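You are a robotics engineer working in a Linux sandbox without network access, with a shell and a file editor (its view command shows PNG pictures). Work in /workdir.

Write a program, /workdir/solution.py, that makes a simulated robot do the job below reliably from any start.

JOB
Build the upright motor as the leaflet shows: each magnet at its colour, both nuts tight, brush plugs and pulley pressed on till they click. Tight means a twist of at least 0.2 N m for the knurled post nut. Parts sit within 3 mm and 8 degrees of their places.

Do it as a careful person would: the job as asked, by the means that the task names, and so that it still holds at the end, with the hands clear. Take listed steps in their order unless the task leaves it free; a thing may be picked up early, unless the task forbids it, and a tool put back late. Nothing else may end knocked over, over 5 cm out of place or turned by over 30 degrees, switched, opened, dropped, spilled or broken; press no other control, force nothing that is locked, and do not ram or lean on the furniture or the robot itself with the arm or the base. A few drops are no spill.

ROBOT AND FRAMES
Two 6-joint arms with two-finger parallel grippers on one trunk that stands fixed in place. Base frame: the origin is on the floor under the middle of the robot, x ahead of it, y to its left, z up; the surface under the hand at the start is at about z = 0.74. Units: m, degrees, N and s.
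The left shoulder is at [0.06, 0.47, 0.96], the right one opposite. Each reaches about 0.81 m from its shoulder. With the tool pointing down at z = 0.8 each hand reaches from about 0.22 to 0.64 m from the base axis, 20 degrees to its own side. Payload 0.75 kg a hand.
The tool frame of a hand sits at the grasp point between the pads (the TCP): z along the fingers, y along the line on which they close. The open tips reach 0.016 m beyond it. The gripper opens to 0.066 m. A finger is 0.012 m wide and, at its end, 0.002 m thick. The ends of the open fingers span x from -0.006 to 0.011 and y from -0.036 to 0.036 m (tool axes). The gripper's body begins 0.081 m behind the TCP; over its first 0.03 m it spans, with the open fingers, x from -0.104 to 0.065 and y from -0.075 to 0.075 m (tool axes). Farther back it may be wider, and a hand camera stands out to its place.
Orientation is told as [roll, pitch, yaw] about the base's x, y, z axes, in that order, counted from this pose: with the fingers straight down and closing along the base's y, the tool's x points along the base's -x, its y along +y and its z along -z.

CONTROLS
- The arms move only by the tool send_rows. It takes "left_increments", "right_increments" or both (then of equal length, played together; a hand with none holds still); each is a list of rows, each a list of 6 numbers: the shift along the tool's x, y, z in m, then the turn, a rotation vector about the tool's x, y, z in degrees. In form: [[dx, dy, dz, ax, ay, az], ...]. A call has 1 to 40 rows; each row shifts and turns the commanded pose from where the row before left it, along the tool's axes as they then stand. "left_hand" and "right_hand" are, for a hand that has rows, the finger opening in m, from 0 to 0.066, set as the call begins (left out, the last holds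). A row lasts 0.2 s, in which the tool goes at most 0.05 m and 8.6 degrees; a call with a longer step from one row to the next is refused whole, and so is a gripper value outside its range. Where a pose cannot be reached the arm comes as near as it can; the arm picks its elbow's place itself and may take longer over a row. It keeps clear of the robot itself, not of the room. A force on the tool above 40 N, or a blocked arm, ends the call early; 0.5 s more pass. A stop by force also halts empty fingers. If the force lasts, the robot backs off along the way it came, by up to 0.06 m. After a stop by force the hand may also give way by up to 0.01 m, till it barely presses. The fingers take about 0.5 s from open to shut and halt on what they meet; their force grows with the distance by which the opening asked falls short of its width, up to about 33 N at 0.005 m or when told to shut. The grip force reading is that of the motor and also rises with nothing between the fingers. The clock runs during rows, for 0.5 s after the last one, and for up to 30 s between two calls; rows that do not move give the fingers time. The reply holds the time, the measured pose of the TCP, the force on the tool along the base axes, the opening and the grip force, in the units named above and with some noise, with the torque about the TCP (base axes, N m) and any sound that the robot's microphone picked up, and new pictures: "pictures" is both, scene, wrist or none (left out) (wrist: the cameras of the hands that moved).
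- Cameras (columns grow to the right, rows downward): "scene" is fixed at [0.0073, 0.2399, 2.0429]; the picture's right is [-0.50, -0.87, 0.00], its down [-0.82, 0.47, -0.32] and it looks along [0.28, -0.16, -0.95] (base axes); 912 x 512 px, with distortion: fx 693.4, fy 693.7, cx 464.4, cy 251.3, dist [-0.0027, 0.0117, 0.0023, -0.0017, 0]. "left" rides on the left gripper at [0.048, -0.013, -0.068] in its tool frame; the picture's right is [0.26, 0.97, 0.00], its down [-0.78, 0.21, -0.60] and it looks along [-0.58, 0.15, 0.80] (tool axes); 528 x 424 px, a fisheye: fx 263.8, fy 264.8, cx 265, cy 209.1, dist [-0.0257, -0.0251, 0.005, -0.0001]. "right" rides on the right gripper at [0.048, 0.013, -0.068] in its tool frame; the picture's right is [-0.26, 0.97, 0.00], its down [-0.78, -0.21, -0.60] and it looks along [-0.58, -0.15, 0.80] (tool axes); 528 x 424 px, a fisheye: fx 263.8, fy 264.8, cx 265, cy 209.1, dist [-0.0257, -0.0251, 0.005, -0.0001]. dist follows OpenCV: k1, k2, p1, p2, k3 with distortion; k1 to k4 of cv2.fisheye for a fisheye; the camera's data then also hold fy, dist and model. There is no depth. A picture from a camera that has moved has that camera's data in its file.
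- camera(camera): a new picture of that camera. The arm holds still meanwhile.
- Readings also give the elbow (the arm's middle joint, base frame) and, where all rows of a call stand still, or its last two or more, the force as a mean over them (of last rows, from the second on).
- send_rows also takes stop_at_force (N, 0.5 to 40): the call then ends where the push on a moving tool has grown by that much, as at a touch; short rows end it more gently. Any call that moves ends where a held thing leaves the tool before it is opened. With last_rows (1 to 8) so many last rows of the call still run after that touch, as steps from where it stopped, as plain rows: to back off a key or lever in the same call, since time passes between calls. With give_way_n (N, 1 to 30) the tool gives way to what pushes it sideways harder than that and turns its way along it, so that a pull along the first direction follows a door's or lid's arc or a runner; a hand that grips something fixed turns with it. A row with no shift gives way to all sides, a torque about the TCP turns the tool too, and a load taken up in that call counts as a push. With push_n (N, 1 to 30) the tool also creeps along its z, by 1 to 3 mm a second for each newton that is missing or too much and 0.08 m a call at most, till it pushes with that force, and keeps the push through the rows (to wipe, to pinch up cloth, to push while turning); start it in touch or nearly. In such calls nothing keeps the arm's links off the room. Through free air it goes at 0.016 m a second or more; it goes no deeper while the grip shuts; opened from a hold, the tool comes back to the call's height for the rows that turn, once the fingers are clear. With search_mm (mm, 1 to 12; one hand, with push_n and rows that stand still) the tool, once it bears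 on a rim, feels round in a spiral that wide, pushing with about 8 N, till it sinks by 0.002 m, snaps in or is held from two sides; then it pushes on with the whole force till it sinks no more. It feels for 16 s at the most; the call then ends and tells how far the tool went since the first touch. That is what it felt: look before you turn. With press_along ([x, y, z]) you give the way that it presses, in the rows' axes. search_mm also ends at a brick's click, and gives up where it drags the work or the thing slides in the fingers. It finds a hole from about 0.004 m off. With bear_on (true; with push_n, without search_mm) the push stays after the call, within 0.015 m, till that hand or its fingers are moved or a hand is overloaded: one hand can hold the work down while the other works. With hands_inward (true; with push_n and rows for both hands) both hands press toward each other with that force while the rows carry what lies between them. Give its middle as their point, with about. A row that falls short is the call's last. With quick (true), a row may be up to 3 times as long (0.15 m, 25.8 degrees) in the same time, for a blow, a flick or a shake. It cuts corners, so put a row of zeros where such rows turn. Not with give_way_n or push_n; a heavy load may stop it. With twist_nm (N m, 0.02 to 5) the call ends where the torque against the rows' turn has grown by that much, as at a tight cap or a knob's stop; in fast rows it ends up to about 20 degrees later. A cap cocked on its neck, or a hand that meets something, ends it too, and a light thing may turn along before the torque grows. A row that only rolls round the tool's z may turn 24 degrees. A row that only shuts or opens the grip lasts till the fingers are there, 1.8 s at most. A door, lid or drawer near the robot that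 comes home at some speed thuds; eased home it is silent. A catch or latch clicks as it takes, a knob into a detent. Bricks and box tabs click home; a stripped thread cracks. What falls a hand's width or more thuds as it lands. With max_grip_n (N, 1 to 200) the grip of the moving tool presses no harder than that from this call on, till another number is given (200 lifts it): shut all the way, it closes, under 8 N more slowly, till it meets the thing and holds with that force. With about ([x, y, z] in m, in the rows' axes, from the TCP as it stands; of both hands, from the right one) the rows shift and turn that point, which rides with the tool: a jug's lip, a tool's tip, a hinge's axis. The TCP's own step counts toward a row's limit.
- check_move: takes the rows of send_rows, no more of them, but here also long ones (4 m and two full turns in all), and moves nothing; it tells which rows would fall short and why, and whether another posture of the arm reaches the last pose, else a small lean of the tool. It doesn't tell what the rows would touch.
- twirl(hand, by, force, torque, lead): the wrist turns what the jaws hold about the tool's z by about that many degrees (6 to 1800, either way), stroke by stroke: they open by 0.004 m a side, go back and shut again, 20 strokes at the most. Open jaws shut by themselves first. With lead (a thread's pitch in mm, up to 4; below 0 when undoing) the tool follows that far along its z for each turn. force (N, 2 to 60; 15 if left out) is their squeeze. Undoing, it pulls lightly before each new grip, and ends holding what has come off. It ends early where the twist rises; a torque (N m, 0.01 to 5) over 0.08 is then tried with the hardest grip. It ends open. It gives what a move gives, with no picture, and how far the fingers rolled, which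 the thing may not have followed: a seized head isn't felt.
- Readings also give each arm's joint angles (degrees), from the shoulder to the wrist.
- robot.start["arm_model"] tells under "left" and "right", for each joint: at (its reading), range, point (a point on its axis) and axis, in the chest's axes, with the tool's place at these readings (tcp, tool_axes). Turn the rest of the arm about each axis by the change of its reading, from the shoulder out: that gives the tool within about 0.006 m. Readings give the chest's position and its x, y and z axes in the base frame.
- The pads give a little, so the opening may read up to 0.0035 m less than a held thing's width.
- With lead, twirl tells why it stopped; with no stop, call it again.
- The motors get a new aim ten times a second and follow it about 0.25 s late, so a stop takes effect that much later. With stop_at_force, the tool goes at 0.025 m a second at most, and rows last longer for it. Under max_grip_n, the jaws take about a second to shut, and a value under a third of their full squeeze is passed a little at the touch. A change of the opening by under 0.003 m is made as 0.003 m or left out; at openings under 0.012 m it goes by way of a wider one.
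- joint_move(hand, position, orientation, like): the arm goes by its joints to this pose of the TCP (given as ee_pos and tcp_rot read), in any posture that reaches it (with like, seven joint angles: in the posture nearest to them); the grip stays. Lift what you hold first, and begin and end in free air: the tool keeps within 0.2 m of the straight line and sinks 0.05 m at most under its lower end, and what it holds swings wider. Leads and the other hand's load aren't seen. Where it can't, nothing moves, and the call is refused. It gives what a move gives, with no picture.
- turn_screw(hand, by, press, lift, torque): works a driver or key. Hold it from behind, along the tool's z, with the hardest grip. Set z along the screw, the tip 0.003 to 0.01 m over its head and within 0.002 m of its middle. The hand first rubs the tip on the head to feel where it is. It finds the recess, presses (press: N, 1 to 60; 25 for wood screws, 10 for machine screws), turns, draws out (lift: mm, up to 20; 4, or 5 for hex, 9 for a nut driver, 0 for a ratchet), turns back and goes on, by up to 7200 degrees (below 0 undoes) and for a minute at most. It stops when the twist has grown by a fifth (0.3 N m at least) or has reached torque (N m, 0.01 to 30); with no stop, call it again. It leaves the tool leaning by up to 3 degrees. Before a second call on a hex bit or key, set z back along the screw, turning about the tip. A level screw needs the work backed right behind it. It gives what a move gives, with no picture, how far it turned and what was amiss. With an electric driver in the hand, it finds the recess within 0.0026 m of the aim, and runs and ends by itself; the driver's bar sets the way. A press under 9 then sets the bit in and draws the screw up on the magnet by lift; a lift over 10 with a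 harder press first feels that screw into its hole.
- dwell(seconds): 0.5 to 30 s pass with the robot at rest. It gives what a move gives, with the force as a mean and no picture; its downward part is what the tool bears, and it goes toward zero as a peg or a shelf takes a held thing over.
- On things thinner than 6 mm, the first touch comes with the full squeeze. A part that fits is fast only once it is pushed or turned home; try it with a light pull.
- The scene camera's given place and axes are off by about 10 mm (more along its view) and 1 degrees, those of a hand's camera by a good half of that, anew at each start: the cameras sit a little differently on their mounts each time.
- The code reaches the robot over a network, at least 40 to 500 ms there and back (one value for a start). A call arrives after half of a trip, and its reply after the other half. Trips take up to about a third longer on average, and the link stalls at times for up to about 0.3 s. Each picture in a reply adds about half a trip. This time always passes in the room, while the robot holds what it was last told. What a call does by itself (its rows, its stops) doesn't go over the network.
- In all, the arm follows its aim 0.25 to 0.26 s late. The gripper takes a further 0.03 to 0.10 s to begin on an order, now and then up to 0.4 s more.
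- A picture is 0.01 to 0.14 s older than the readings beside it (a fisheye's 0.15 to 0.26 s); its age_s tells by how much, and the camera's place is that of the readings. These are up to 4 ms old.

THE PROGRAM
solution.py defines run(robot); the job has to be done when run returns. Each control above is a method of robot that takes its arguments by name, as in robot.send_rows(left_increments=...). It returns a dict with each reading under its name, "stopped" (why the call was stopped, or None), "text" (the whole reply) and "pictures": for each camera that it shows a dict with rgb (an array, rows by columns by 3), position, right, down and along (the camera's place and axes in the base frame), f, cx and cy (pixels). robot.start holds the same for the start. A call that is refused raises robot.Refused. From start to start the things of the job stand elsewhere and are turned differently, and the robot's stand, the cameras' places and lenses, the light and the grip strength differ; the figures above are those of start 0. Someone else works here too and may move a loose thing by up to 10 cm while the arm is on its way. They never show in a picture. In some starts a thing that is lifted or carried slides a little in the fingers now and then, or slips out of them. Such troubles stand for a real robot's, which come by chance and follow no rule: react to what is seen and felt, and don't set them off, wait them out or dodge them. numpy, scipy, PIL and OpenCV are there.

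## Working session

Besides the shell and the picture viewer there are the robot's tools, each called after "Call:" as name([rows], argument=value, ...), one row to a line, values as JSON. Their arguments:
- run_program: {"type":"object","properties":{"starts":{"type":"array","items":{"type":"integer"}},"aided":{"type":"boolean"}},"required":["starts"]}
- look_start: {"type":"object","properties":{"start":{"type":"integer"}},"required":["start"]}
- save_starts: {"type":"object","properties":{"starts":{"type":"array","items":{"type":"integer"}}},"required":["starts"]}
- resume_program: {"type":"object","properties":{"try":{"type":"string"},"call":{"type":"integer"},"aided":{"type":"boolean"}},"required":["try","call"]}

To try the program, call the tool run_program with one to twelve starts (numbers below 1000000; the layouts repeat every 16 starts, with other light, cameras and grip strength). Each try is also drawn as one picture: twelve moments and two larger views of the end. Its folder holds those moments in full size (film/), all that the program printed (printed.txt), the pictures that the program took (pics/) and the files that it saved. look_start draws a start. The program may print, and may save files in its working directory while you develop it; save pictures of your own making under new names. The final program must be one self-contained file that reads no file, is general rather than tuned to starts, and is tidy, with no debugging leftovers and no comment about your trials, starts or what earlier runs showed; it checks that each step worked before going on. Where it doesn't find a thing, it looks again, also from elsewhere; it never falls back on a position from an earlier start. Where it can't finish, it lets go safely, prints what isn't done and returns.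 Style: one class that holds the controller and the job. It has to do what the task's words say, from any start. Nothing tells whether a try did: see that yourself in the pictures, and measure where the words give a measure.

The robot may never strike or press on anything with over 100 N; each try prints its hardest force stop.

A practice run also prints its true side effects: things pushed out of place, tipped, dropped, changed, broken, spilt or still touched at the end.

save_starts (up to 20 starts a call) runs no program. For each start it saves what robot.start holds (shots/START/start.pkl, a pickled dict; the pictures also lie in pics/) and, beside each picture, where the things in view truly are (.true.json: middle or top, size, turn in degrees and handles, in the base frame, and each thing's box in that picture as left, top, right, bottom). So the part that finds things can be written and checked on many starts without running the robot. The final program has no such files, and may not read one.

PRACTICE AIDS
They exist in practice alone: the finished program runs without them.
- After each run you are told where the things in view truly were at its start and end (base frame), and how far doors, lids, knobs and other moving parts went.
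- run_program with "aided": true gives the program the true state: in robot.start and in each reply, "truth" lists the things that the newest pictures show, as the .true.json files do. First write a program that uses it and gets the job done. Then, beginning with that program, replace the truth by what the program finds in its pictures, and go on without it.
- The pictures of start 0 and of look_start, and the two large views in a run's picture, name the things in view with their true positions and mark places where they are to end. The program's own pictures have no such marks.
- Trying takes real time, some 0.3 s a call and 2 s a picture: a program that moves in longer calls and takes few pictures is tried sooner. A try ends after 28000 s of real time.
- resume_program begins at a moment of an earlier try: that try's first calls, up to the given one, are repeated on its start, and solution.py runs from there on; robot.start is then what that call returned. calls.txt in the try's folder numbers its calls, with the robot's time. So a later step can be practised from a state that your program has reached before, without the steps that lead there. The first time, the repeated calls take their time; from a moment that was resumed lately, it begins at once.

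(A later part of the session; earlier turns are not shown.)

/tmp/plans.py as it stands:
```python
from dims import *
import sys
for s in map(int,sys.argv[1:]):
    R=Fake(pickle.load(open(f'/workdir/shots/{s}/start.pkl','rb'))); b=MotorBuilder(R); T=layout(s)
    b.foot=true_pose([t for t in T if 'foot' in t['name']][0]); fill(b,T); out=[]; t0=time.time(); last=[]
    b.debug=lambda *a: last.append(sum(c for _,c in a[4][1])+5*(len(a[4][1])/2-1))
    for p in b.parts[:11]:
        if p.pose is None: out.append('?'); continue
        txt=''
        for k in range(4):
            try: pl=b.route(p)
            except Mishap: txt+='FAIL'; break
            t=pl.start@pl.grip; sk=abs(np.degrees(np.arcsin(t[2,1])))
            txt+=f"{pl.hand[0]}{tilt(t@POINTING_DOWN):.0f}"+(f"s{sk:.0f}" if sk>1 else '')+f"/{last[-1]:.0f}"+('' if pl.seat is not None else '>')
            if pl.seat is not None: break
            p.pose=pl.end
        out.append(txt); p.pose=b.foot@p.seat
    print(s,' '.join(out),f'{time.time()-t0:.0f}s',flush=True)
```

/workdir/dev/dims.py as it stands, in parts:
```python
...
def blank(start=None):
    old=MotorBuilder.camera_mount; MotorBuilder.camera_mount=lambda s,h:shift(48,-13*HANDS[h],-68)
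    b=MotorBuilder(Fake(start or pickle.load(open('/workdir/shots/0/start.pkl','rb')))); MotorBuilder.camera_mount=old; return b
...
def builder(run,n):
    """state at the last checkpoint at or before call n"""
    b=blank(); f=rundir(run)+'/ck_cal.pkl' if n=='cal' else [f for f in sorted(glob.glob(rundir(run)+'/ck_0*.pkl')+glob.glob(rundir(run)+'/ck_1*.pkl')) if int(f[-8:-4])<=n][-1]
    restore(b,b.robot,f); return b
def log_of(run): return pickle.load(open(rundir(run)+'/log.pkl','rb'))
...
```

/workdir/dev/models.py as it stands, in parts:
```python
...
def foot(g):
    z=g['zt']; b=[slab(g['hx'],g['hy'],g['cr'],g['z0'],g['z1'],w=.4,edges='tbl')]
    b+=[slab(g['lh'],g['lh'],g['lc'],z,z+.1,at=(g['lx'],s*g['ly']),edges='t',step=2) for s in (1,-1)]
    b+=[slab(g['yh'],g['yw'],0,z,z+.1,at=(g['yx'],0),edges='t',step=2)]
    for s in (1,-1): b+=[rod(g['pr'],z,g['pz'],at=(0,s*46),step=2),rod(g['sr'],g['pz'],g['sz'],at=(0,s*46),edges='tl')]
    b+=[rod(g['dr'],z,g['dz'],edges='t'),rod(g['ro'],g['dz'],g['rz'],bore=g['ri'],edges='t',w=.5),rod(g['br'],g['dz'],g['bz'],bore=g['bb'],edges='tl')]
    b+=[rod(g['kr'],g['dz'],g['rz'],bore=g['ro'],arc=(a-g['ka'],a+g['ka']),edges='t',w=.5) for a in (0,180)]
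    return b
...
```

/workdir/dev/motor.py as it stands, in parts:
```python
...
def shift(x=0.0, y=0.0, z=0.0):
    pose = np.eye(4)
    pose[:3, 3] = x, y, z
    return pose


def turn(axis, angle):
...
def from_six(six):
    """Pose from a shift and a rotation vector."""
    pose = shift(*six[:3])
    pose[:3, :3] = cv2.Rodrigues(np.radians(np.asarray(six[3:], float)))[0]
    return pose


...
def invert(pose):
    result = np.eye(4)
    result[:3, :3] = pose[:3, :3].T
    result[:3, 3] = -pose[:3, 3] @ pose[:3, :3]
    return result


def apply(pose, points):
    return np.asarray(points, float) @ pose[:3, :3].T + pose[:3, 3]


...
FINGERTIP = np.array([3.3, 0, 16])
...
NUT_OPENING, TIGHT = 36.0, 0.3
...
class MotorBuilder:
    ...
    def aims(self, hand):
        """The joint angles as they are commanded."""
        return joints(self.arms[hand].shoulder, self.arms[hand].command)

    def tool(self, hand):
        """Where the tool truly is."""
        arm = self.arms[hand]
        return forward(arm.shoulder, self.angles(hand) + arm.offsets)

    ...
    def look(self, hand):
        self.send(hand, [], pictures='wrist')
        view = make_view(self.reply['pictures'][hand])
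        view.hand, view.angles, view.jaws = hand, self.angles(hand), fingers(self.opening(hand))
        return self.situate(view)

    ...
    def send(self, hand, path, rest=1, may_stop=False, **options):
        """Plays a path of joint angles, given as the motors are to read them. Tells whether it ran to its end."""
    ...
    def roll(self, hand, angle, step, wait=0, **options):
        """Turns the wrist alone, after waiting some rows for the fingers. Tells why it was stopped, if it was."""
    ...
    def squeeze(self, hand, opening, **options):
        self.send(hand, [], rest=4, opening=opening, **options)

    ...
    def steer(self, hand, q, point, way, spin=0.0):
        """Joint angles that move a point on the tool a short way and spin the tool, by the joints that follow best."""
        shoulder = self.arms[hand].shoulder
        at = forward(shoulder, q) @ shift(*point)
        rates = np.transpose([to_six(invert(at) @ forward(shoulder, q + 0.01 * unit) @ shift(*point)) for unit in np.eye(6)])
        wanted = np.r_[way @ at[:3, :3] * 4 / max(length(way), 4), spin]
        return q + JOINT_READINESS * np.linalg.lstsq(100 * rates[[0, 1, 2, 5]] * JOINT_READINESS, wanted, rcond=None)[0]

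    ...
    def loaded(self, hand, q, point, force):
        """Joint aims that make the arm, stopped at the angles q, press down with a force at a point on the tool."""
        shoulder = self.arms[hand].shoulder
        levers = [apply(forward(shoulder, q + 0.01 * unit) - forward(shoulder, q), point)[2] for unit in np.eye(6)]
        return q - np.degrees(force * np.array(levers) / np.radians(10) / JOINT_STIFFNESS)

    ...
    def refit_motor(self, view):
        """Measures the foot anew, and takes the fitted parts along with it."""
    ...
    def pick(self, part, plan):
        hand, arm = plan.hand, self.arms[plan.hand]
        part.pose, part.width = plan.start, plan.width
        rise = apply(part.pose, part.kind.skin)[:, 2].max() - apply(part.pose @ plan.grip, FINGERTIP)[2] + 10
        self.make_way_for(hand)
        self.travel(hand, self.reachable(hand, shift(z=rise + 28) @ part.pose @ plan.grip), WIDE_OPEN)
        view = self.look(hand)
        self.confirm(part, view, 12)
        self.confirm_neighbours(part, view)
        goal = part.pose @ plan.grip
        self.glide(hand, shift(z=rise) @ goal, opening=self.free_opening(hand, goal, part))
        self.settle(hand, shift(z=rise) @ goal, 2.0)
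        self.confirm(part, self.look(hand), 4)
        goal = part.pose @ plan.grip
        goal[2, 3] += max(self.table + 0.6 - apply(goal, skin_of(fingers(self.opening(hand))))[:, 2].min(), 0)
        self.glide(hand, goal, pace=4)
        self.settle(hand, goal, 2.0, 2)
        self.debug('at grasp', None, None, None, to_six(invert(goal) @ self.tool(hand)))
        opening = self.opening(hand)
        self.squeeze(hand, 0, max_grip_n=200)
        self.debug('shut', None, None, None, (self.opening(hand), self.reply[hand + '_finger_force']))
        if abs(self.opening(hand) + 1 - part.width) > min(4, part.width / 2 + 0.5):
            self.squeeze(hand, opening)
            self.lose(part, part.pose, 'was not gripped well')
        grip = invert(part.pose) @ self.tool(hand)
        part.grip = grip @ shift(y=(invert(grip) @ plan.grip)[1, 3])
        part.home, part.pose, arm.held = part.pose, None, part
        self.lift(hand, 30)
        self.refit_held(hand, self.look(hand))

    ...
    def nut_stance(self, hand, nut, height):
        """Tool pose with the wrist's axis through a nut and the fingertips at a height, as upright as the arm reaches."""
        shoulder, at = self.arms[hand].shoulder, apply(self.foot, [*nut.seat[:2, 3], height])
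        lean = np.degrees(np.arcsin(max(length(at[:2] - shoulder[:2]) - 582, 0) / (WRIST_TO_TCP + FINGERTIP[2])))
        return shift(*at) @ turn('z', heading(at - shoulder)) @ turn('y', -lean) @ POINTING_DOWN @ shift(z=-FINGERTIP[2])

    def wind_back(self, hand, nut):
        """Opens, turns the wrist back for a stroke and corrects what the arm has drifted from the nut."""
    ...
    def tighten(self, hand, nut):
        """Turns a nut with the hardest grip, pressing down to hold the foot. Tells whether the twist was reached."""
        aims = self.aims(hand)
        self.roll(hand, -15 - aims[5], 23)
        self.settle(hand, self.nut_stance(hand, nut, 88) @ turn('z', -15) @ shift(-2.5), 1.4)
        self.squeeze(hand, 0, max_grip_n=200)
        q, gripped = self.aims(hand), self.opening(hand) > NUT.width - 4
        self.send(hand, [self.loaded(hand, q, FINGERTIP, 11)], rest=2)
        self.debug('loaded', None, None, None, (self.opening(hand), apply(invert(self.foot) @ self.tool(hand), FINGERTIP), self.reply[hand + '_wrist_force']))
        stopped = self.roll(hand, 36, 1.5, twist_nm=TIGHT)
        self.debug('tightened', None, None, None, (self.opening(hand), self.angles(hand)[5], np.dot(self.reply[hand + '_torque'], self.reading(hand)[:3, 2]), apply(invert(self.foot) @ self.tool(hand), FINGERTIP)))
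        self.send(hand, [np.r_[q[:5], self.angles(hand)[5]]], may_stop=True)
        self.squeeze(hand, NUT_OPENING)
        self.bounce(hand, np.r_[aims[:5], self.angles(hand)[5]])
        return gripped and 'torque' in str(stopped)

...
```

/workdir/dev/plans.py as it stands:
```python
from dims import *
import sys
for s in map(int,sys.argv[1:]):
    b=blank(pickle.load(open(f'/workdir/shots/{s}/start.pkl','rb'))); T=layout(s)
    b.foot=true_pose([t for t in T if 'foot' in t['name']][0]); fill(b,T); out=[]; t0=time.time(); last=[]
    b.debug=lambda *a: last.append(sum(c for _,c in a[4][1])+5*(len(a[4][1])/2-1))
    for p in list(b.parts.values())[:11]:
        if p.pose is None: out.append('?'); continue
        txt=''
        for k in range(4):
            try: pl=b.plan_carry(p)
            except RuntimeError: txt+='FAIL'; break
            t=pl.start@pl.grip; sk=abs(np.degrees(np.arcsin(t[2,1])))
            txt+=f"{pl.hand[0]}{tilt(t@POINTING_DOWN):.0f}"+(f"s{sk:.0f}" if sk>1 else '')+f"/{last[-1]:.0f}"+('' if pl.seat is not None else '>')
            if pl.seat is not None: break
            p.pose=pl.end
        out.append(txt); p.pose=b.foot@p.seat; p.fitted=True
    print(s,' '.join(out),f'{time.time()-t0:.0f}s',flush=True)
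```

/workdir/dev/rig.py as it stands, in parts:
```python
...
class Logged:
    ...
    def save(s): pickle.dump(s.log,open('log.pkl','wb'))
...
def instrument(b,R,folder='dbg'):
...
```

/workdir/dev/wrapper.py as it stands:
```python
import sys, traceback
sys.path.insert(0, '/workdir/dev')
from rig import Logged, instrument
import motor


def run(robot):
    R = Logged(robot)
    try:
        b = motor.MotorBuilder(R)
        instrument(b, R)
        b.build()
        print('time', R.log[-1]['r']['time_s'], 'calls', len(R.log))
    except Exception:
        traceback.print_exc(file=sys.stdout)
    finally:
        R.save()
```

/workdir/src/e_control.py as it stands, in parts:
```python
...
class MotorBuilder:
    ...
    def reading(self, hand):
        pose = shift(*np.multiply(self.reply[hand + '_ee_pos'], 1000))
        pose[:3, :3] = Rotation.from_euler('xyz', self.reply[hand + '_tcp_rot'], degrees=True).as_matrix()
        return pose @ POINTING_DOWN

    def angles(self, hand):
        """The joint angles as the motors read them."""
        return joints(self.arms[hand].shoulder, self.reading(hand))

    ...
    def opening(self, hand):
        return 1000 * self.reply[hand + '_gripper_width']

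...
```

```bash
cd /workdir && cat > /tmp/n.py <<'EOF'
from dims import *
L=log_of(sys.argv[1]); a,z=int(sys.argv[2]),int(sys.argv[3]); b=blank(L[0]['r'])
for n in range(a,z):
    l=L[n]; r=l['r']; kw=l['kw']; b.reply=r; h='left' if 'left_increments' in kw else 'right'
    rows=np.array(kw[h+'_increments']); opts={k:v for k,v in kw.items() if 'incr' not in k and k!='pictures'}
    T=[(t['name'][:4],(np.array(t['centre'])*1e3).round().astype(int).tolist(),t['yaw']) for t in r.get('truth',[]) if 'foot' in t['name'] or 'nut' in t['name'] and t['centre'][2]>.8] if r.get('pictures') else ''
    if T or 'twist_nm' in kw or len(sys.argv)>4:
        print(n,len(rows),opts,'q5 %.0f'%b.angles(h)[5],'tq %.2f'%np.dot(r[h+'_torque'],b.reading(h)[:3,2]),'w %.1f'%b.opening(h),(r['stopped'] or '')[15:50],T)
EOF
./py /tmp/n.py 028_start19 250 505 | sed 's/left_hand/h/; s/max_grip_n/g/; s/twist_nm/t/'; grep -v "calibrate\|spotted\|neighbour\|centred\| foot sup 0.[89]" runs/028_start19/debug.txt | cut -c1-170 | sed -n '/DONE left nut/,$p' | sed 's/  */ /g; s/(.* hand): //; s/; the comm.*//'
```

```text
250 28 {'g': 7, 't': 0.06, 'h': 0.0} q5 139 tq -0.09 w 24.3  
253 1 {} q5 -139 tq 0.09 w 36.1  [('knur', [449, 107, 832], -113.0), ('moto', [450, 61, 786], -89.0)]
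254 28 {'g': 7, 't': 0.06, 'h': 0.0} q5 140 tq -0.10 w 24.4  
257 1 {} q5 -139 tq 0.09 w 35.5  [('knur', [449, 107, 831], -31.0), ('moto', [450, 61, 786], -89.0)]
258 28 {'g': 7, 't': 0.06, 'h': 0.0} q5 140 tq -0.15 w 24.2  
261 1 {} q5 -139 tq 0.10 w 36.1  [('knur', [449, 107, 830], 49.0), ('moto', [450, 61, 786], -89.0)]
262 28 {'g': 7, 't': 0.06, 'h': 0.0} q5 100 tq 0.09 w 24.1 26 (left hand): the torque grew by  
266 1 {} q5 -140 tq 0.05 w 35.7  [('knur', [449, 107, 829], 175.0), ('moto', [450, 61, 786], -89.0)]
274 25 {'t': 0.3} q5 20 tq -0.39 w 23.4  
280 28 {'g': 7, 't': 0.06, 'h': 0.0} q5 -123 tq 0.15 w 23.4 10 (left hand): the torque grew by  
290 1 {} q5 -141 tq -0.08 w 36.1  [('knur', [449, 107, 829], 166.0), ('moto', [450, 61, 786], -89.0)]
297 25 {'t': 0.3} q5 21 tq -0.26 w 23.4  
303 28 {'g': 7, 't': 0.06, 'h': 0.0} q5 -47 tq 0.09 w 18.3 15 (left hand): the torque grew by  
313 1 {} q5 -140 tq 0.09 w 36.4  [('knur', [453, 108, 829], 160.0), ('moto', [452, 62, 786], -91.0)]
319 25 {'t': 0.3} q5 21 tq -0.18 w 23.7  
325 28 {'g': 7, 't': 0.06, 'h': 0.0} q5 -37 tq 0.08 w 17.9 16 (left hand): the torque grew by  
331 1 {} q5 -140 tq 0.06 w 36.0  [('knur', [457, 109, 829], 153.0), ('moto', [454, 63, 786], -93.0)]
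337 25 {'t': 0.3} q5 21 tq -0.21 w 23.8  
347 28 {'g': 7, 't': 0.06, 'h': 0.0} q5 -36 tq -0.05 w 11.1 15 (left hand): the held thing left 
357 1 {} q5 -140 tq 0.01 w 36.7  [('knur', [464, 110, 829], 148.0), ('moto', [459, 65, 786], -97.0)]
363 25 {'t': 0.3} q5 20 tq -0.35 w 23.9  
375 28 {'g': 7, 't': 0.06, 'h': 0.0} q5 -80 tq 0.05 w 24.3 13 (left hand): the torque grew by  
383 1 {} q5 -140 tq 0.03 w 36.1  [('knur', [464, 110, 829], 146.0), ('moto', [459, 65, 786], -97.0)]
390 25 {'t': 0.3} q5 20 tq -0.23 w 23.7  
400 28 {'g': 7, 't': 0.06, 'h': 0.0} q5 -134 tq 0.10 w 24.8 10 (left hand): the torque grew by  
410 1 {} q5 -141 tq -0.02 w 35.5  [('knur', [464, 110, 829], 143.0), ('moto', [459, 65, 786], -97.0)]
417 25 {'t': 0.3} q5 20 tq -0.20 w 23.3  
423 28 {'g': 7, 't': 0.06, 'h': 0.0} q5 -48 tq -0.05 w 0.0 15 (left hand): the held thing left 
433 1 {} q5 -140 tq 0.07 w 36.1  [('knur', [471, 118, 829], 140.0), ('moto', [469, 72, 786], -93.0)]
434 1 {} q5 -140 tq 0.08 w 36.1  [('knur', [471, 118, 829], 140.0), ('moto', [469, 72, 786], -92.0)]
438 1 {} q5 28 tq -0.08 w 66.0  [('knur', [470, 120, 829], 142.0), ('moto', [470, 74, 786], -91.0)]
440 1 {} q5 -0 tq 0.07 w 36.7  [('knur', [470, 120, 829], 142.0), ('moto', [470, 74, 786], -91.0)]
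446 1 {} q5 -140 tq 0.03 w 36.7  [('knur', [470, 120, 829], 142.0), ('moto', [470, 74, 786], -91.0)]
447 28 {'g': 7, 't': 0.06, 'h': 0.0} q5 -32 tq 0.12 w 23.9 17 (left hand): the torque grew by  
457 1 {} q5 -140 tq 0.02 w 36.3  [('knur', [470, 120, 829], 142.0), ('moto', [470, 74, 786], -91.0)]
463 25 {'t': 0.3} q5 21 tq -0.14 w 23.4  
469 28 {'g': 7, 't': 0.06, 'h': 0.0} q5 -30 tq 0.12 w 24.1 16 (left hand): the torque grew by  
475 1 {} q5 -140 tq 0.03 w 35.9  [('knur', [470, 120, 829], 138.0), ('moto', [470, 74, 786], -91.0)]
482 25 {'t': 0.3} q5 20 tq -0.20 w 23.4  
488 28 {'g': 7, 't': 0.06, 'h': 0.0} q5 -93 tq 0.11 w 24.3 12 (left hand): the torque grew by  
492 1 {} q5 -140 tq 0.04 w 36.1  [('knur', [470, 120, 829], 133.0), ('moto', [470, 74, 786], -91.0)]
498 25 {'t': 0.3} q5 -3 tq 0.09 w 23.5 10 (left hand): the torque grew by  
504 1 {} q5 -4 tq 0.03 w 36.5  [('knur', [470, 120, 829], 133.0), ('moto', [470, 74, 786], -91.0)]
504 DONE left nut t=1250 [('knurled p', [470, 120, 829], 133.0, 0), ('knurled p', [337, -56, 746], -14.0, 0), ('motor foo', [470, 74, 786], -91.0, 0)]
504 route right nut [('l', 0.3), ('l', 1.3)] 15.0 15.0 24.2
507 rest sup 0.12 n 140 right nut [-7.83 -0.57 -0. 0. -0. -0. ]
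507 MISHAP the right nut is not where it was
518 route right nut [('l', 1.3), ('l', 1.9)] 25.0 25.0 24.2
522 rest sup 0.92 n 146 right nut [ 1.91 0.23 -0.08 -0. 0. -0. ]
525 rest sup 0.82 n 150 right nut [ 0.13 -0.04 -0.03 -0. -0. 0. ]
526 at grasp [ 0.21 0.41 -0.09 0.15 0.01 0.07]
527 shut 23.8 30.3
529 held sup 0.81 n 135 [-0.59 0.07 0.05 -0.1 0.27 0.24] loose [-0.82 0.16 1.77] slide 0.79
533 held sup 0.80 n 135 [-0.04 -0.03 0.06 0.06 0.58 -0.12] loose [-0.14 0.01 0.82] slide 0.08
533 foot sup 0.71 n 68 [ 0.11 0.26 0.09 -0. 0. 0.19]
536 held sup 0.83 n 135 [ 0.01 0. 0.04 0.07 -0.22 -0.14] loose [-0.21 0.04 1.77] slide 0.06
536 foot sup 0.78 n 56 [-0.37 -0.18 -0.01 -0. -0. 0.24]
537 peck 92.04 [0. 0.] [ 0.23 -0.23 -2.83] [-0.3, 0.0, 6.6]
538 lower 85.54 [ 0.35 -0.34 3.68] [-2.4, 2.7, 9.9]
539 held sup 0.80 n 135 [ 0.07 -0.03 0.04 -0. 0.78 0.01] loose [-0.02 -0.02 0.7 ] slide -0.05
539 bedded [ 0.36 0.23 6.11 -0.17 0.33 -0.28]
542 foot sup 0.76 n 48 [ 0.12 -0.19 -0.01 0. -0. -0.19]
542 placed sup 0.76 n 151 [-0.09 -0.05 6.09 0.27 0.57 0. ]
545 foot sup 0.76 n 151 [ 0.98 -0.29 0.05 0.01 -0. -0.62]
554 placed sup 0.78 n 143 [ 0.29 0.16 6.86 -0.87 1.22 0. ]
560 placed sup 0.77 n 144 [ 0.2 0.08 6.06 -1.25 0.68 0. ]
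564 placed sup 0.73 n 144 [ 0.23 -0.13 5.42 -1.18 0.56 0. ]
568 placed sup 0.75 n 143 [ 0.16 0.15 4.23 -0.69 1.05 0. ]
576 placed sup 0.78 n 143 [ 0.22 0.01 3.61 -1.28 0.81 -0. ]
580 placed sup 0.70 n 143 [ 0.06 -0.02 3.17 -1.08 0.64 0. ]
584 placed sup 0.80 n 142 [ 0.16 0.06 2.13 -1.08 -0.01 0. ]
592 placed sup 0.75 n 142 [ 0.27 0.03 1.54 -0.99 1.27 0. ]
598 placed sup 0.77 n 142 [ 0.17 -0.01 0.87 -1.01 -0.04 0. ]
599 stopped stopped in row 8 the torque grew by the amount asked
605 placed sup 0.76 n 142 [ 0.13 0. 1.12 -0.52 0.38 -0. ]
611 loaded 23.7 [ -0.53 -45.14 88.78] [3.1, -3.1, 12.8]
612 tightened 23.4 20.46 -0.39 [ -0.54 -43.39 85.48]
624 stopped stopped in row 23 the torque grew by the amount asked
632 placed sup 0.76 n 143 [ 0.01 0.1 0.61 -1.04 0.6 0. ]
639 loaded 23.4 [ -0.28 -45.14 88.13] [1.9, -0.5, 14.9]
640 tightened 23.9 20.4 -0.35 [ -0.1 -43.95 84.39]
646 stopped stopped in row 14 the held thing left the tool
656 placed sup 0.79 n 141 [ 0.16 -0.04 0.96 -0.96 0.27 0. ]
663 loaded 23.9 [ -0.78 -44.73 86.37] [5.0, -4.6, 14.5]
664 tightened 23.4 20.27 -0.33 [ 0.13 -44.23 84.26]
670 stopped stopped in row 17 the torque grew by the amount asked
674 placed sup 0.81 n 142 [ 0.07 0.03 0.95 -0.62 0.52 0. ]
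680 unsettled [-0.25 0.14 -0.56 0.02 -0.13 -0.07]
682 loaded 23.7 [ -0.51 -45.31 88.43] [-3.5, 3.0, 10.8]
683 stopped stopped in row 8 the torque grew by the amount asked
684 tightened 23.5 -5.95 0.13 [ -0.7 -44.97 87.27]
689 placed sup 0.83 n 143 [-0.1 -0.03 0.43 -1.22 0.06 -0. ]
689 DONE right nut t=1740 [('knurled p', [469, 117, 829], 130.0, 0), ('knurled p', [463, 25, 829], -112.0, 0), ('motor foo', [466, 71, 786], -94.0, 0)]
689 route left plug [('r', 2.5), ('r', 2.1), ('r', 2.0), ('r', 4.2)] 21.48 20.0 5.1
694 rest sup 0.84 n 114 left plug [ 0.15 -0.13 0.21 0.34 0.05 -0. ]
696 rest sup 0.88 n 96 left plug [ 0.08 0.07 0.57 -0.66 -0.09 -0. ]
697 at grasp [-0.71 1.29 -0.17 -0.11 -0.06 0.11]
698 shut 3.6 30.0
700 held sup 0.78 n 25 [-0.55 -0.03 -0. -0.08 0.71 -0.11] loose [-0.31 0.62 -4.96] slide 1.12
702 held sup 0.79 n 25 [-0. 0.01 -0. -0.13 0.02 -0.22] loose [ 0.27 0.8 -5.05] slide 0.31
706 set down [-0.49 -1.12 -0.83 0.06 -0.05 0.09]
708 route left plug [('r', 2.0), ('r', 4.2)] 40.0 50.0 13
711 rest sup 0.85 n 109 left plug [ 0.08 -1.25 -0.19 0.4 -0. -0. ]
713 rest sup 0.82 n 117 left plug [ 0.07 0.17 0.28 0.11 -0. -0. ]
715 at grasp [-0.12 1.25 0.22 -0.17 0.31 -0.18]
716 shut 11.6 30.2
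718 held sup 0.77 n 93 [-0.46 -0.06 -0.04 -0.05 2.22 0.26] loose [-0.68 0.22 -2.54] slide 0.6
722 held sup 0.74 n 73 [ 0.07 0.02 -0. -0.03 0.02 0.35] loose [ 0.07 0.04 -0.22] slide -0.07
722 foot sup 1.00 n 13 [-1.07 2.61 -0.15 -0. -0. -0.06]
722 host sup 0.97 n 86 bridge [ 1.99 1.01 -0.01 0. 0. -0.48]
727 held sup 0.72 n 65 [ 0.08 -0.01 -0.01 -0.13 0.5 1.09] loose [ 0.07 0.03 -0.2 ] slide -0.06
727 host sup 0.91 n 81 bridge [ 1.91 1.27 -0.05 0. 0. -0.58]
731 held sup 0.73 n 65 [-0.03 0.04 -0. 0.25 -0.18 -1.95] loose [-0.04 0.05 -0.07] slide 0.04
731 host sup 0.92 n 81 bridge [ 1.84 1.11 -0.01 0. 0. -0.6 ]
732 peck 83.13 [0. 0.] [1.73 1.69 0.87] [-1.4, -3.4, 5.3]
733 peck 83.13 [0. 0.] [-1.63 0.97 0.7 ] [-5.2, -6.0, 7.0]
734 peck 83.13 [0. 0.] [ 0.57 -0.55 -0.72] [-2.1, -5.2, 5.5]
735 peck 83.13 [0. 0.6] [1.35 0.64 0.52] [-3.0, -4.4, 7.1]
736 peck 83.13 [-0.3 0.3] [-0.15 0.43 0.5 ] [-2.8, -5.3, 7.5]
737 peck 83.13 [-0.6 -0.9] [-2.01 -0.42 0.5 ] [-4.8, -7.2, 6.5]
738 peck 83.13 [-0.3 -0.9] [-0.58 -1.08 -0.23] [-1.6, -4.7, 7.0]
739 peck 83.13 [0. 1.2] [1.24 1.06 0.48] [-2.0, -3.9, 7.1]
740 peck 83.13 [0. 1.5] [1.26 1.61 0.5 ] [0.2, -3.1, 7.0]
744 held sup 0.76 n 81 [-0.16 -0.03 -0.01 0. -0.34 -0.09] loose [-0.48 0.18 -2.7 ] slide 0.55
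744 foot sup 1.00 n 12 [-1.51 1.9 -0.15 -0. -0. -0.04]
744 host sup 0.94 n 90 bridge [ 1.58 1.31 -0.01 0. 0. -0.23]
748 held sup 0.76 n 66 [-0.09 0.03 -0. -0.01 -0.28 0.13] loose [-0.11 0.05 -0.2 ] slide 0.12
748 host sup 0.90 n 87 bridge [ 1.88 1.52 -0.1 0. 0. -0.22]
749 peck 83.13 [0. 0.] [ 1.02 -0.48 -0.52] [-0.8, -2.7, 6.2]
750 peck 83.13 [-0.3 0.3] [ 1.24 -1.04 -0.24] [-2.3, -4.8, 6.1]
751 peck 83.13 [-0.3 0.3] [ 1.57 -1.03 0.09] [-1.8, -3.5, 8.3]
752 peck 83.13 [-0.3 0.3] [ 0.53 -1.7 -6.52] [-2.7, -2.5, 2.9]
753 lower 64.83 [-0.01 0.31 3.48] [-5.0, -7.0, 7.5]
754 held sup 0.60 n 30 [-2.52 0. -0.36 0.04 2.6 -0.31] loose [-2.18 2.96 -0.5 ] slide 2.24
754 bedded [ 1.31 1.39 4.38 -0.04 2.16 -0.3 ]
755 heard snap
755 lower 62.83 [-0.13 0.84 6.86] [-9.5, -14.5, 12.9]
756 held sup 0.60 n 31 [-0.23 0.31 0. 0.1 -4.35 -0.54] loose [-0.9 2.04 7.09] slide 0.76
756 bedded [ 4.31 1.78 3.34 -0.65 -2.79 0.06]
759 placed sup 0.64 n 51 [-0.2 0.02 5.26 -1.71 -2.73 0. ]
762 placed sup 0.83 n 31 [ 0.12 -0.03 -0.99 -0.06 0.71 -0. ]
762 DONE left plug t=1931 [('black bru', [466, 85, 822], -138.0, 0), ('black bru', [470, -67, 746], -77.0, 90), ('motor foo', [465, 71, 786], -93.0, 0)]
762 route right plug [('r', 0.9), ('r', 0.2), ('l', 3.8), ('l', 2.8)] 10.0 10.0 13
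764 rest sup 0.89 n 108 right plug [ 0.04 -0.26 0.35 -0.58 0. 0. ]
767 rest sup 0.82 n 117 right plug [ 0.15 0.11 0.02 0.19 0. -0. ]
768 at grasp [ 1.16 0.38 0.04 -0.01 0.05 0.04]
769 shut 11.6 29.8
771 held sup 0.67 n 87 [-0.03 -0.03 0.05 -0.1 -3.44 -0.18] loose [-0.53 -0.44 3.32] slide -0.0
773 held sup 0.82 n 86 [ 0.19 -0.18 0.03 0.26 4.31 1.1 ] loose [ 0.18 -0.22 1.36] slide -0.59
776 set down [-0.09 1.03 -1.11 -0.07 0.21 -0.34]
778 route right plug [('l', 3.7), ('l', 2.8)] 50.0 40.0 13
783 rest sup 0.88 n 116 right plug [ 0.14 12.91 -3.8 0.81 -0. -0. ]
787 rest sup 0.85 n 93 right plug [ 0.63 -0.19 -0.92 0.18 0. -0. ]
790 unsettled [-0.09 1.46 -2.19 -0.33 -0.16 -0. ]
790 at grasp [-0.04 1.37 -2.2 -0.33 -0.16 -0. ]
791 shut 11.4 29.2
793 held sup 0.77 n 63 [-1.62 0.21 -0.05 0.25 -1.17 0.12] loose [-1.57 0.02 -1.98] slide 1.66
798 held sup 0.95 n 58 [-0.19 0.39 3.72 0.52 -3.25 0.09] loose [-0.3 0.53 5.32] slide -3.86
798 host sup 0.91 n 48 bridge [-0.48 0.3 0.06 0. 0. -0.43]
800 held sup 0.95 n 58 [ 0.01 0.03 0.05 0.02 0.09 -0.01] loose [-0.05 0.15 1.88] slide -1.14
800 foot sup 0.77 n 28 [-0.16 -1.58 0.14 0. 0. -0.15]
800 host sup 0.90 n 51 bridge [-0.94 0.24 0.06 0. 0. -0.52]
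801 peck 82.94 [0. 0.] [ 0.04 0.61 -5.04] [1.7, -1.0, 2.9]
802 lower 64.64 [-0.07 -0.85 -0.37] [-1.0, -0.1, 2.3]
803 held sup 0.97 n 43 [-0.25 0. 0.03 -0.05 -3.07 -0.06] loose [-0.19 0.07 1.05] slide -0.89
803 bedded [-0.77 1.05 -2.21 -0.14 -3.4 0.3 ]
806 placed sup 0.83 n 85 [-0.12 0.24 0.86 1.22 -0.53 -0. ]
809 placed sup 0.86 n 70 [ 0.1 -0.11 -1.09 0.02 1.74 -0. ]
814 press 5 [ 0.33 -17.05 99.12] [1.4, -2.2, 14.8]
815 press 10 [ -0.32 -16.74 98.87] [-3.5, 4.3, 15.7]
816 press 15 [ -0.32 -16.64 98.97] [0.0, 0.5, 22.9]
817 press 20 [ -0.33 -16.44 99.07] [-2.6, 1.0, 26.0]
818 press 25 [ -0.35 -16.21 99.05] [-0.2, -0.8, 31.4]
819 press 30 [ -0.25 -15.91 99.36] [5.4, -6.3, 38.9]
820 stopped stopped in row 3 the force on the tool passed its limit at 42 N (the readings are from after the stop)
820 heard snap
824 placed sup 0.75 n 77 [ 0. 0.01 -1.67 0.63 2.39 0. ]
824 DONE right plug t=2087 [('black bru', [466, 85, 822], -138.0, 0), ('black bru', [464, 57, 822], -165.0, 0), ('motor foo', [465, 71, 786], -93.0, 0)]
824 route pulley [('l', 2.3), ('l', 1.8)] 35.0 35.0 28
827 rest sup 0.90 n 165 pulley [ 2.57 0.37 0.08 -0. 0. 0. ]
831 rest sup 0.83 n 162 pulley [ 0.36 0.15 -0.03 -0. 0. 0. ]
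832 at grasp [-0.92 -0.75 -1.29 0.19 -0.13 -0.25]
833 shut 26.7 30.3
835 held sup 0.82 n 145 [-0.89 0.12 0.11 0.11 0.23 -0.29] loose [-0.95 0.2 0.97] slide 0.99
841 held sup 0.77 n 143 [-0.02 0.02 0.1 -0.07 0.06 0.27] loose [-0.06 0.06 0.64] slide 0.02
841 host sup 0.76 n 140 armature [-0.08 -0.04 0.06 0.33 0.07 -0. ]
844 held sup 0.79 n 141 [ 0. -0.02 0.07 0.04 -0.06 -0.1 ] loose [-0.02 0.03 0.5 ] slide -0.01
844 host sup 0.69 n 122 armature [-0.07 -0.01 0.06 1.02 0.17 -0. ]
846 held sup 0.81 n 141 [-0.01 0. 0.05 -0.01 -0.07 0.04] loose [-0.03 0.04 0.34] slide 0.01
846 host sup 0.78 n 124 armature [-0.02 -0.05 0.04 0.16 -0.1 0. ]
847 peck 112.58 [0. 0.] [ 0.4 -0.6 -5.81] [1.4, -0.5, 2.2]
848 lower 97.58 [ 0.32 -0.87 3.93] [-0.4, -0.4, 4.4]
849 held sup 0.81 n 141 [-0.01 -0.06 0.02 0.03 -0.13 -0.12] loose [-0.01 -0.05 0.1 ] slide 0.0
849 bedded [ 1.26 -0.15 1.83 0.12 -0.81 0.23]
850 press 5 [ 0.72 -1.48 102.75] [2.1, -1.3, 10.3]
851 press 10 [ 0.2 -1.42 102.82] [-1.6, 1.0, 15.5]
852 press 15 [ 0.08 -1.23 102.81] [-0.2, -0.6, 18.9]
853 heard snap
853 press 20 [ -0.39 -0.74 101.96] [1.7, -2.0, 21.8]
857 placed sup 0.79 n 161 [-0.04 -0.41 0.3 0.58 0.32 0. ]
857 DONE pulley t=2160 [('yellow dr', [465, 71, 846], -31.0, 0), ('motor foo', [465, 71, 786], -93.0, 0)]
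```

```bash
cd /workdir && cat dev/sol_026.py | sed -n 1,58p | cut -c1-220 | grep -n -i "tight\|twist" ; grep -n "DONE\|tight" runs/026_start0/debug.txt runs/026_start6/debug.txt | cut -c1-170 | grep -i "nut\|tight"; ./py /tmp/n.py 028_start19 590 690 | sed 's/left_hand/h/; s/max_grip_n/g/; s/twist_nm/t/' | cut -c1-200
```

```text
18:            go=b.roll(h,280,14,wait=7,opening=0,max_grip_n=7,twist_nm=0.06); D(go,tw(h),b.opening(h),b.reply[h+'_finger_force'],notes(b.reply)[1:])
21:            b.centre_on(h,p,-20); D('tighten',k,tr('nut','foot'))
24:            go=b.roll(h,45,1.5,twist_nm=0.3); D(go,tw(h),b.reply[h+'_wrist_force'],apply(invert(b.foot)@b.tool(h),[0,0,14]),notes(b.reply)[1:])
50:            if 'nut' in p.name: screw(p); checkpoint(b,R,p.name+' tight')
runs/026_start0/debug.txt:238:332 # tighten 0 [('knurled p', [399.0, 107.0, 829.0], -56.0, 0), ('motor foo', [399.0, 61.0, 786.0], -90.0, 0)]
runs/026_start0/debug.txt:246:checkpoint left nut tight call 343
runs/026_start0/debug.txt:335:486 # tighten 0 [('knurled p', [395.0, 102.0, 829.0], -69.0, 0), ('knurled p', [390.0, 10.0, 829.0], 106.0, 0), ('motor foo', [392.0, 56.0, 
runs/026_start0/debug.txt:344:502 # tighten 1 [('knurled p', [395.0, 102.0, 829.0], -69.0, 0), ('knurled p', [390.0, 10.0, 829.0], 94.0, 0), ('motor foo', [393.0, 56.0, 7
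runs/026_start0/debug.txt:352:515 # tighten 2 [('knurled p', [394.0, 101.0, 829.0], -68.0, 0), ('knurled p', [390.0, 9.0, 829.0], 93.0, 0), ('motor foo', [392.0, 55.0, 78
runs/026_start0/debug.txt:360:528 # tighten 3 [('knurled p', [389.0, 98.0, 829.0], -64.0, 0), ('knurled p', [390.0, 6.0, 829.0], 94.0, 0), ('motor foo', [390.0, 52.0, 786
runs/026_start0/debug.txt:370:checkpoint right nut tight call 545
runs/026_start6/debug.txt:209:292 # tighten 0 [('knurled p', [399.0, 57.0, 829.0], -146.0, 0), ('motor foo', [400.0, 11.0, 786.0], -90.0, 0)]
runs/026_start6/debug.txt:216:checkpoint left nut tight call 300
runs/026_start6/debug.txt:294:410 # tighten 0 [('knurled p', [399.0, 56.0, 829.0], -156.0, 0), ('knurled p', [399.0, -36.0, 829.0], -5.0, 0), ('motor foo', [399.0, 10.0, 
runs/026_start6/debug.txt:301:checkpoint right nut tight call 418
592 1 {} q5 -140 tq -0.06 w 36.1  [('knur', [470, 118, 829], 130.0), ('knur', [463, 27, 830], -171.0), ('moto', [466, 73, 786], -94.0)]
593 28 {'g': 7, 't': 0.06, 'h': 0.0} q5 139 tq -0.18 w 24.6  
598 1 {} q5 -140 tq 0.04 w 35.5  [('knur', [470, 118, 829], 129.0), ('knur', [462, 27, 829], -71.0), ('moto', [466, 72, 786], -95.0)]
599 28 {'g': 7, 't': 0.06, 'h': 0.0} q5 -138 tq 0.12 w 24.1 8 (left hand): the torque grew by t 
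605 1 {} q5 -140 tq 0.08 w 36.0  [('knur', [470, 118, 829], 129.0), ('knur', [462, 27, 829], -71.0), ('moto', [466, 72, 786], -95.0)]
612 25 {'t': 0.3} q5 20 tq -0.39 w 23.4  
624 28 {'g': 7, 't': 0.06, 'h': 0.0} q5 55 tq 0.10 w 24.8 23 (left hand): the torque grew by  
632 1 {} q5 -140 tq 0.03 w 35.6  [('knur', [470, 118, 829], 129.0), ('knur', [462, 27, 829], -80.0), ('moto', [466, 72, 786], -95.0)]
640 25 {'t': 0.3} q5 20 tq -0.35 w 23.9  
646 28 {'g': 7, 't': 0.06, 'h': 0.0} q5 -61 tq 0.08 w 16.4 14 (left hand): the held thing left 
656 1 {} q5 -140 tq 0.06 w 36.1  [('knur', [469, 117, 829], 130.0), ('knur', [463, 25, 829], -94.0), ('moto', [466, 71, 786], -94.0)]
664 25 {'t': 0.3} q5 20 tq -0.33 w 23.4  
670 28 {'g': 7, 't': 0.06, 'h': 0.0} q5 -21 tq 0.17 w 24.2 17 (left hand): the torque grew by  
674 1 {} q5 -140 tq 0.03 w 36.0  [('knur', [469, 117, 829], 130.0), ('knur', [463, 25, 829], -112.0), ('moto', [466, 71, 786], -94.0)]
683 25 {'t': 0.3} q5 -6 tq 0.11 w 23.5 8 (left hand): the torque grew by t 
689 1 {} q5 -6 tq 0.01 w 35.5  [('knur', [469, 117, 829], 130.0), ('knur', [463, 25, 829], -112.0), ('moto', [466, 71, 786], -94.0)]
```

```bash
cd /workdir
cat >> dev/rig.py <<'EOF'
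def resume(robot,run,n):
    """builder as it stood after call n of an earlier try (held/fitted state is that of the last checkpoint)"""
    import motor as m, dims
    L=dims.log_of(run); b=dims.builder(run,n); n0=b.robot.base; R=Logged(robot); R.base=n
    for l in L[n0+1:n+1]:
        b.reply=l['r']
        for h in m.HANDS:
            if h+'_increments' in l['kw']:
                a=b.arms[h]; a.parked=False
                for row in l['kw'][h+'_increments']: a.command=a.command@m.from_six(np.array(row)*[1e3,1e3,1e3,1,1,1])
                if l['r']['stopped']: a.command=b.reading(h)
    b.robot=R; b.reply=robot.start; instrument(b,R); return b,R
def seen_truth(b,*names): return [(t['name'][:4],(np.array(t['centre'])*1e3).round().astype(int).tolist(),t['yaw']) for t in b.reply.get('truth',[]) if any(n in t['name'] for n in names) and 'centre' in t and t['centre'][2]>.77]
EOF
cat > solution.py <<'EOF'
import sys, traceback
sys.path.insert(0, '/workdir/dev')
from rig import *
from motor import *
def run(robot):
    b,R=resume(robot,'028_start19',261); h='left'; nut=b.parts['left nut']; nut.fitted=True; nut.pose=b.foot@nut.seat
    out=open('exp.txt','w')
    def D(tag):
        b.look(h); print(tag,'cmd %.1f q5 %.1f tq %.2f w %.1f'%(b.aims(h)[5],b.angles(h)[5],np.dot(b.reply[h+'_torque'],b.reading(h)[:3,2]),b.opening(h)),apply(invert(b.foot)@b.tool(h),[0,0,16]).round(1),np.round(b.reply[h+'_wrist_force']),[t[2] for t in seen_truth(b,'nut','foot')],file=out,flush=True)
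    def tq(): return round(float(np.dot(b.reply[h+'_torque'],b.reading(h)[:3,2])),2)
    try:
        D('start'); print(seen_truth(b,'nut','foot'))
        print(b.roll(h,280,14,wait=7,opening=0,max_grip_n=7,twist_nm=0.06)); D('light')
        for trial,(press,sign) in enumerate(((0,1),(0,1),(0,-1),(0,-1),(6,1),(6,1))):
            b.wind_back(h,nut); aims=b.aims(h)
            b.roll(h,-15*sign-aims[5],23)
            for _ in range(2):
                off=apply(b.tool(h),[0,0,16])-apply(b.nut_stance(h,nut,88.5)@turn('z',b.angles(h)[5])@shift(-2),[0,0,16])
                b.send(h,[b.steer(h,b.aims(h),np.array([0,0,16]),-.7*off)],rest=2)
            D(f'open {trial}')
            b.squeeze(h,0,max_grip_n=200); q=b.aims(h)
            if press: b.send(h,[b.loaded(h,q,FINGERTIP,press)],rest=2)
            D('shut')
            for k in range(10):
                b.roll(h,3.99*sign,2); t=tq(); D(f' step {t}')
            b.send(h,[np.r_[q[:5],b.angles(h)[5]]]); b.squeeze(h,NUT_OPENING); D('released')
            b.refit_motor(b.look(h))
    except Exception: traceback.print_exc(file=sys.stdout)
    finally: R.save()
EOF
```

```text
(no output)
```

Call:
resume_program(try="028_start19", call=261, aided=true)

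```text
start 19: the program ran to its end; ended at 1003 s after 214 calls; force stops 0; side effects: none; picture: runs/029_start19/film.png
truly, at the start (base frame, m): steel yoke ring middle [0.33, 0.095, 0.756], turned 106.0 degrees; red magnet middle [0.369, 0.251, 0.759], turned -68.0 degrees; blue magnet middle [0.432, 0.161, 0.759], turned -71.0 degrees; copper armature middle [0.427, 0.267, 0.789], turned -91.0 degrees; white thrust collar middle [0.32, 0.011, 0.744], turned -51.0 degrees; brown bearing bridge middle [0.568, 0.235, 0.744], turned -121.0 degrees; knurled post nut middle [0.388, -0.074, 0.746], turned 125.0 degrees; knurled post nut middle [0.337, -0.056, 0.746], turned -14.0 degrees; black brush plug middle [0.512, -0.05, 0.746], turned 151.0 degrees; black brush plug middle [0.47, -0.067, 0.746], turned -77.0 degrees; yellow drive pulley middle [0.339, -0.154, 0.746], turned -6.0 degrees; motor foot middle [0.45, 0.06, 0.786], turned -90.0 degrees; drilled parts block middle [0.552, -0.028, 0.751], turned -82.0 degrees; blue mailer right inner wall middle [0.427, 0.386, 0.741], turned to 0.0 degrees (shut 90.0, open 0.0); blue mailer right wall top middle [0.427, 0.42, 0.741], turned to 0.0 degrees (shut 90.0, open 0.0); blue mailer right front ear middle [0.335, 0.463, 0.741], turned to -0.0 degrees (shut 90.0, open 0.0)
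truly, at the end (base frame, m): steel yoke ring middle [0.449, 0.062, 0.77], turned 110.0 degrees; red magnet middle [0.448, 0.079, 0.776], turned 92.0 degrees; blue magnet middle [0.449, 0.043, 0.776], turned -88.0 degrees; copper armature middle [0.449, 0.061, 0.804], turned -153.0 degrees; brown bearing bridge middle [0.449, 0.061, 0.819], turned 91.0 degrees; knurled post nut middle [0.449, 0.107, 0.829], turned 159.0 degrees; knurled post nut middle [0.337, -0.056, 0.746], turned -14.0 degrees; black brush plug middle [0.512, -0.05, 0.746], turned 151.0 degrees; black brush plug middle [0.47, -0.067, 0.746], turned -77.0 degrees; yellow drive pulley middle [0.339, -0.154, 0.746], turned -6.0 degrees; motor foot middle [0.449, 0.061, 0.786], turned -89.0 degrees; drilled parts block middle [0.552, -0.028, 0.751], turned -82.0 degrees; blue mailer right inner wall middle [0.427, 0.386, 0.741], turned to 0.0 degrees (shut 90.0, open 0.0); leaflet middle [0.761, 0.047, 0.873], turned -98.0 degrees; blue mailer right wall top middle [0.427, 0.42, 0.741], turned to 0.0 degrees (shut 90.0, open 0.0); blue mailer right outer wall middle [0.427, 0.455, 0.741], turned to 0.0 degrees (shut 90.0, open 0.0)
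truly, parts that move: blue mailer right inner wall turns from 90 (shut) to 0 (open) degrees: 0 at the start, 0 to 0 on the way, 0 at the end; blue mailer right wall top turns from 90 (shut) to 0 (open) degrees: 0 at the start, 0 to 0 on the way, 0 at the end; blue mailer right front ear turns from 90 (shut) to 0 (open) degrees: -0 at the start, -0 to -0 on the way, -0 at the end; blue mailer right outer wall turns from 90 (shut) to 0 (open) degrees: 0 at the start, 0 to 0 on the way, 0 at the end; blue mailer front wall turns from 90 (shut) to 0 (open) degrees: 0 at the start, 0 to 0 on the way, 0 at the end; blue mailer right back ear turns from 90 (shut) to 0 (open) degrees: 0 at the start, 0 to 0 on the way, 0 at the end; blue mailer right lid wing turns from 90 (shut) to 0 (open) degrees: 0 at the start, 0 to 0 on the way, 0 at the end
[('knur', [449, 107, 830], 49.0), ('moto', [450, 61, 786], -89.0)]
stopped in row 27 (left hand): the torque grew by the amount asked; the commanded pose is now the measured one
```

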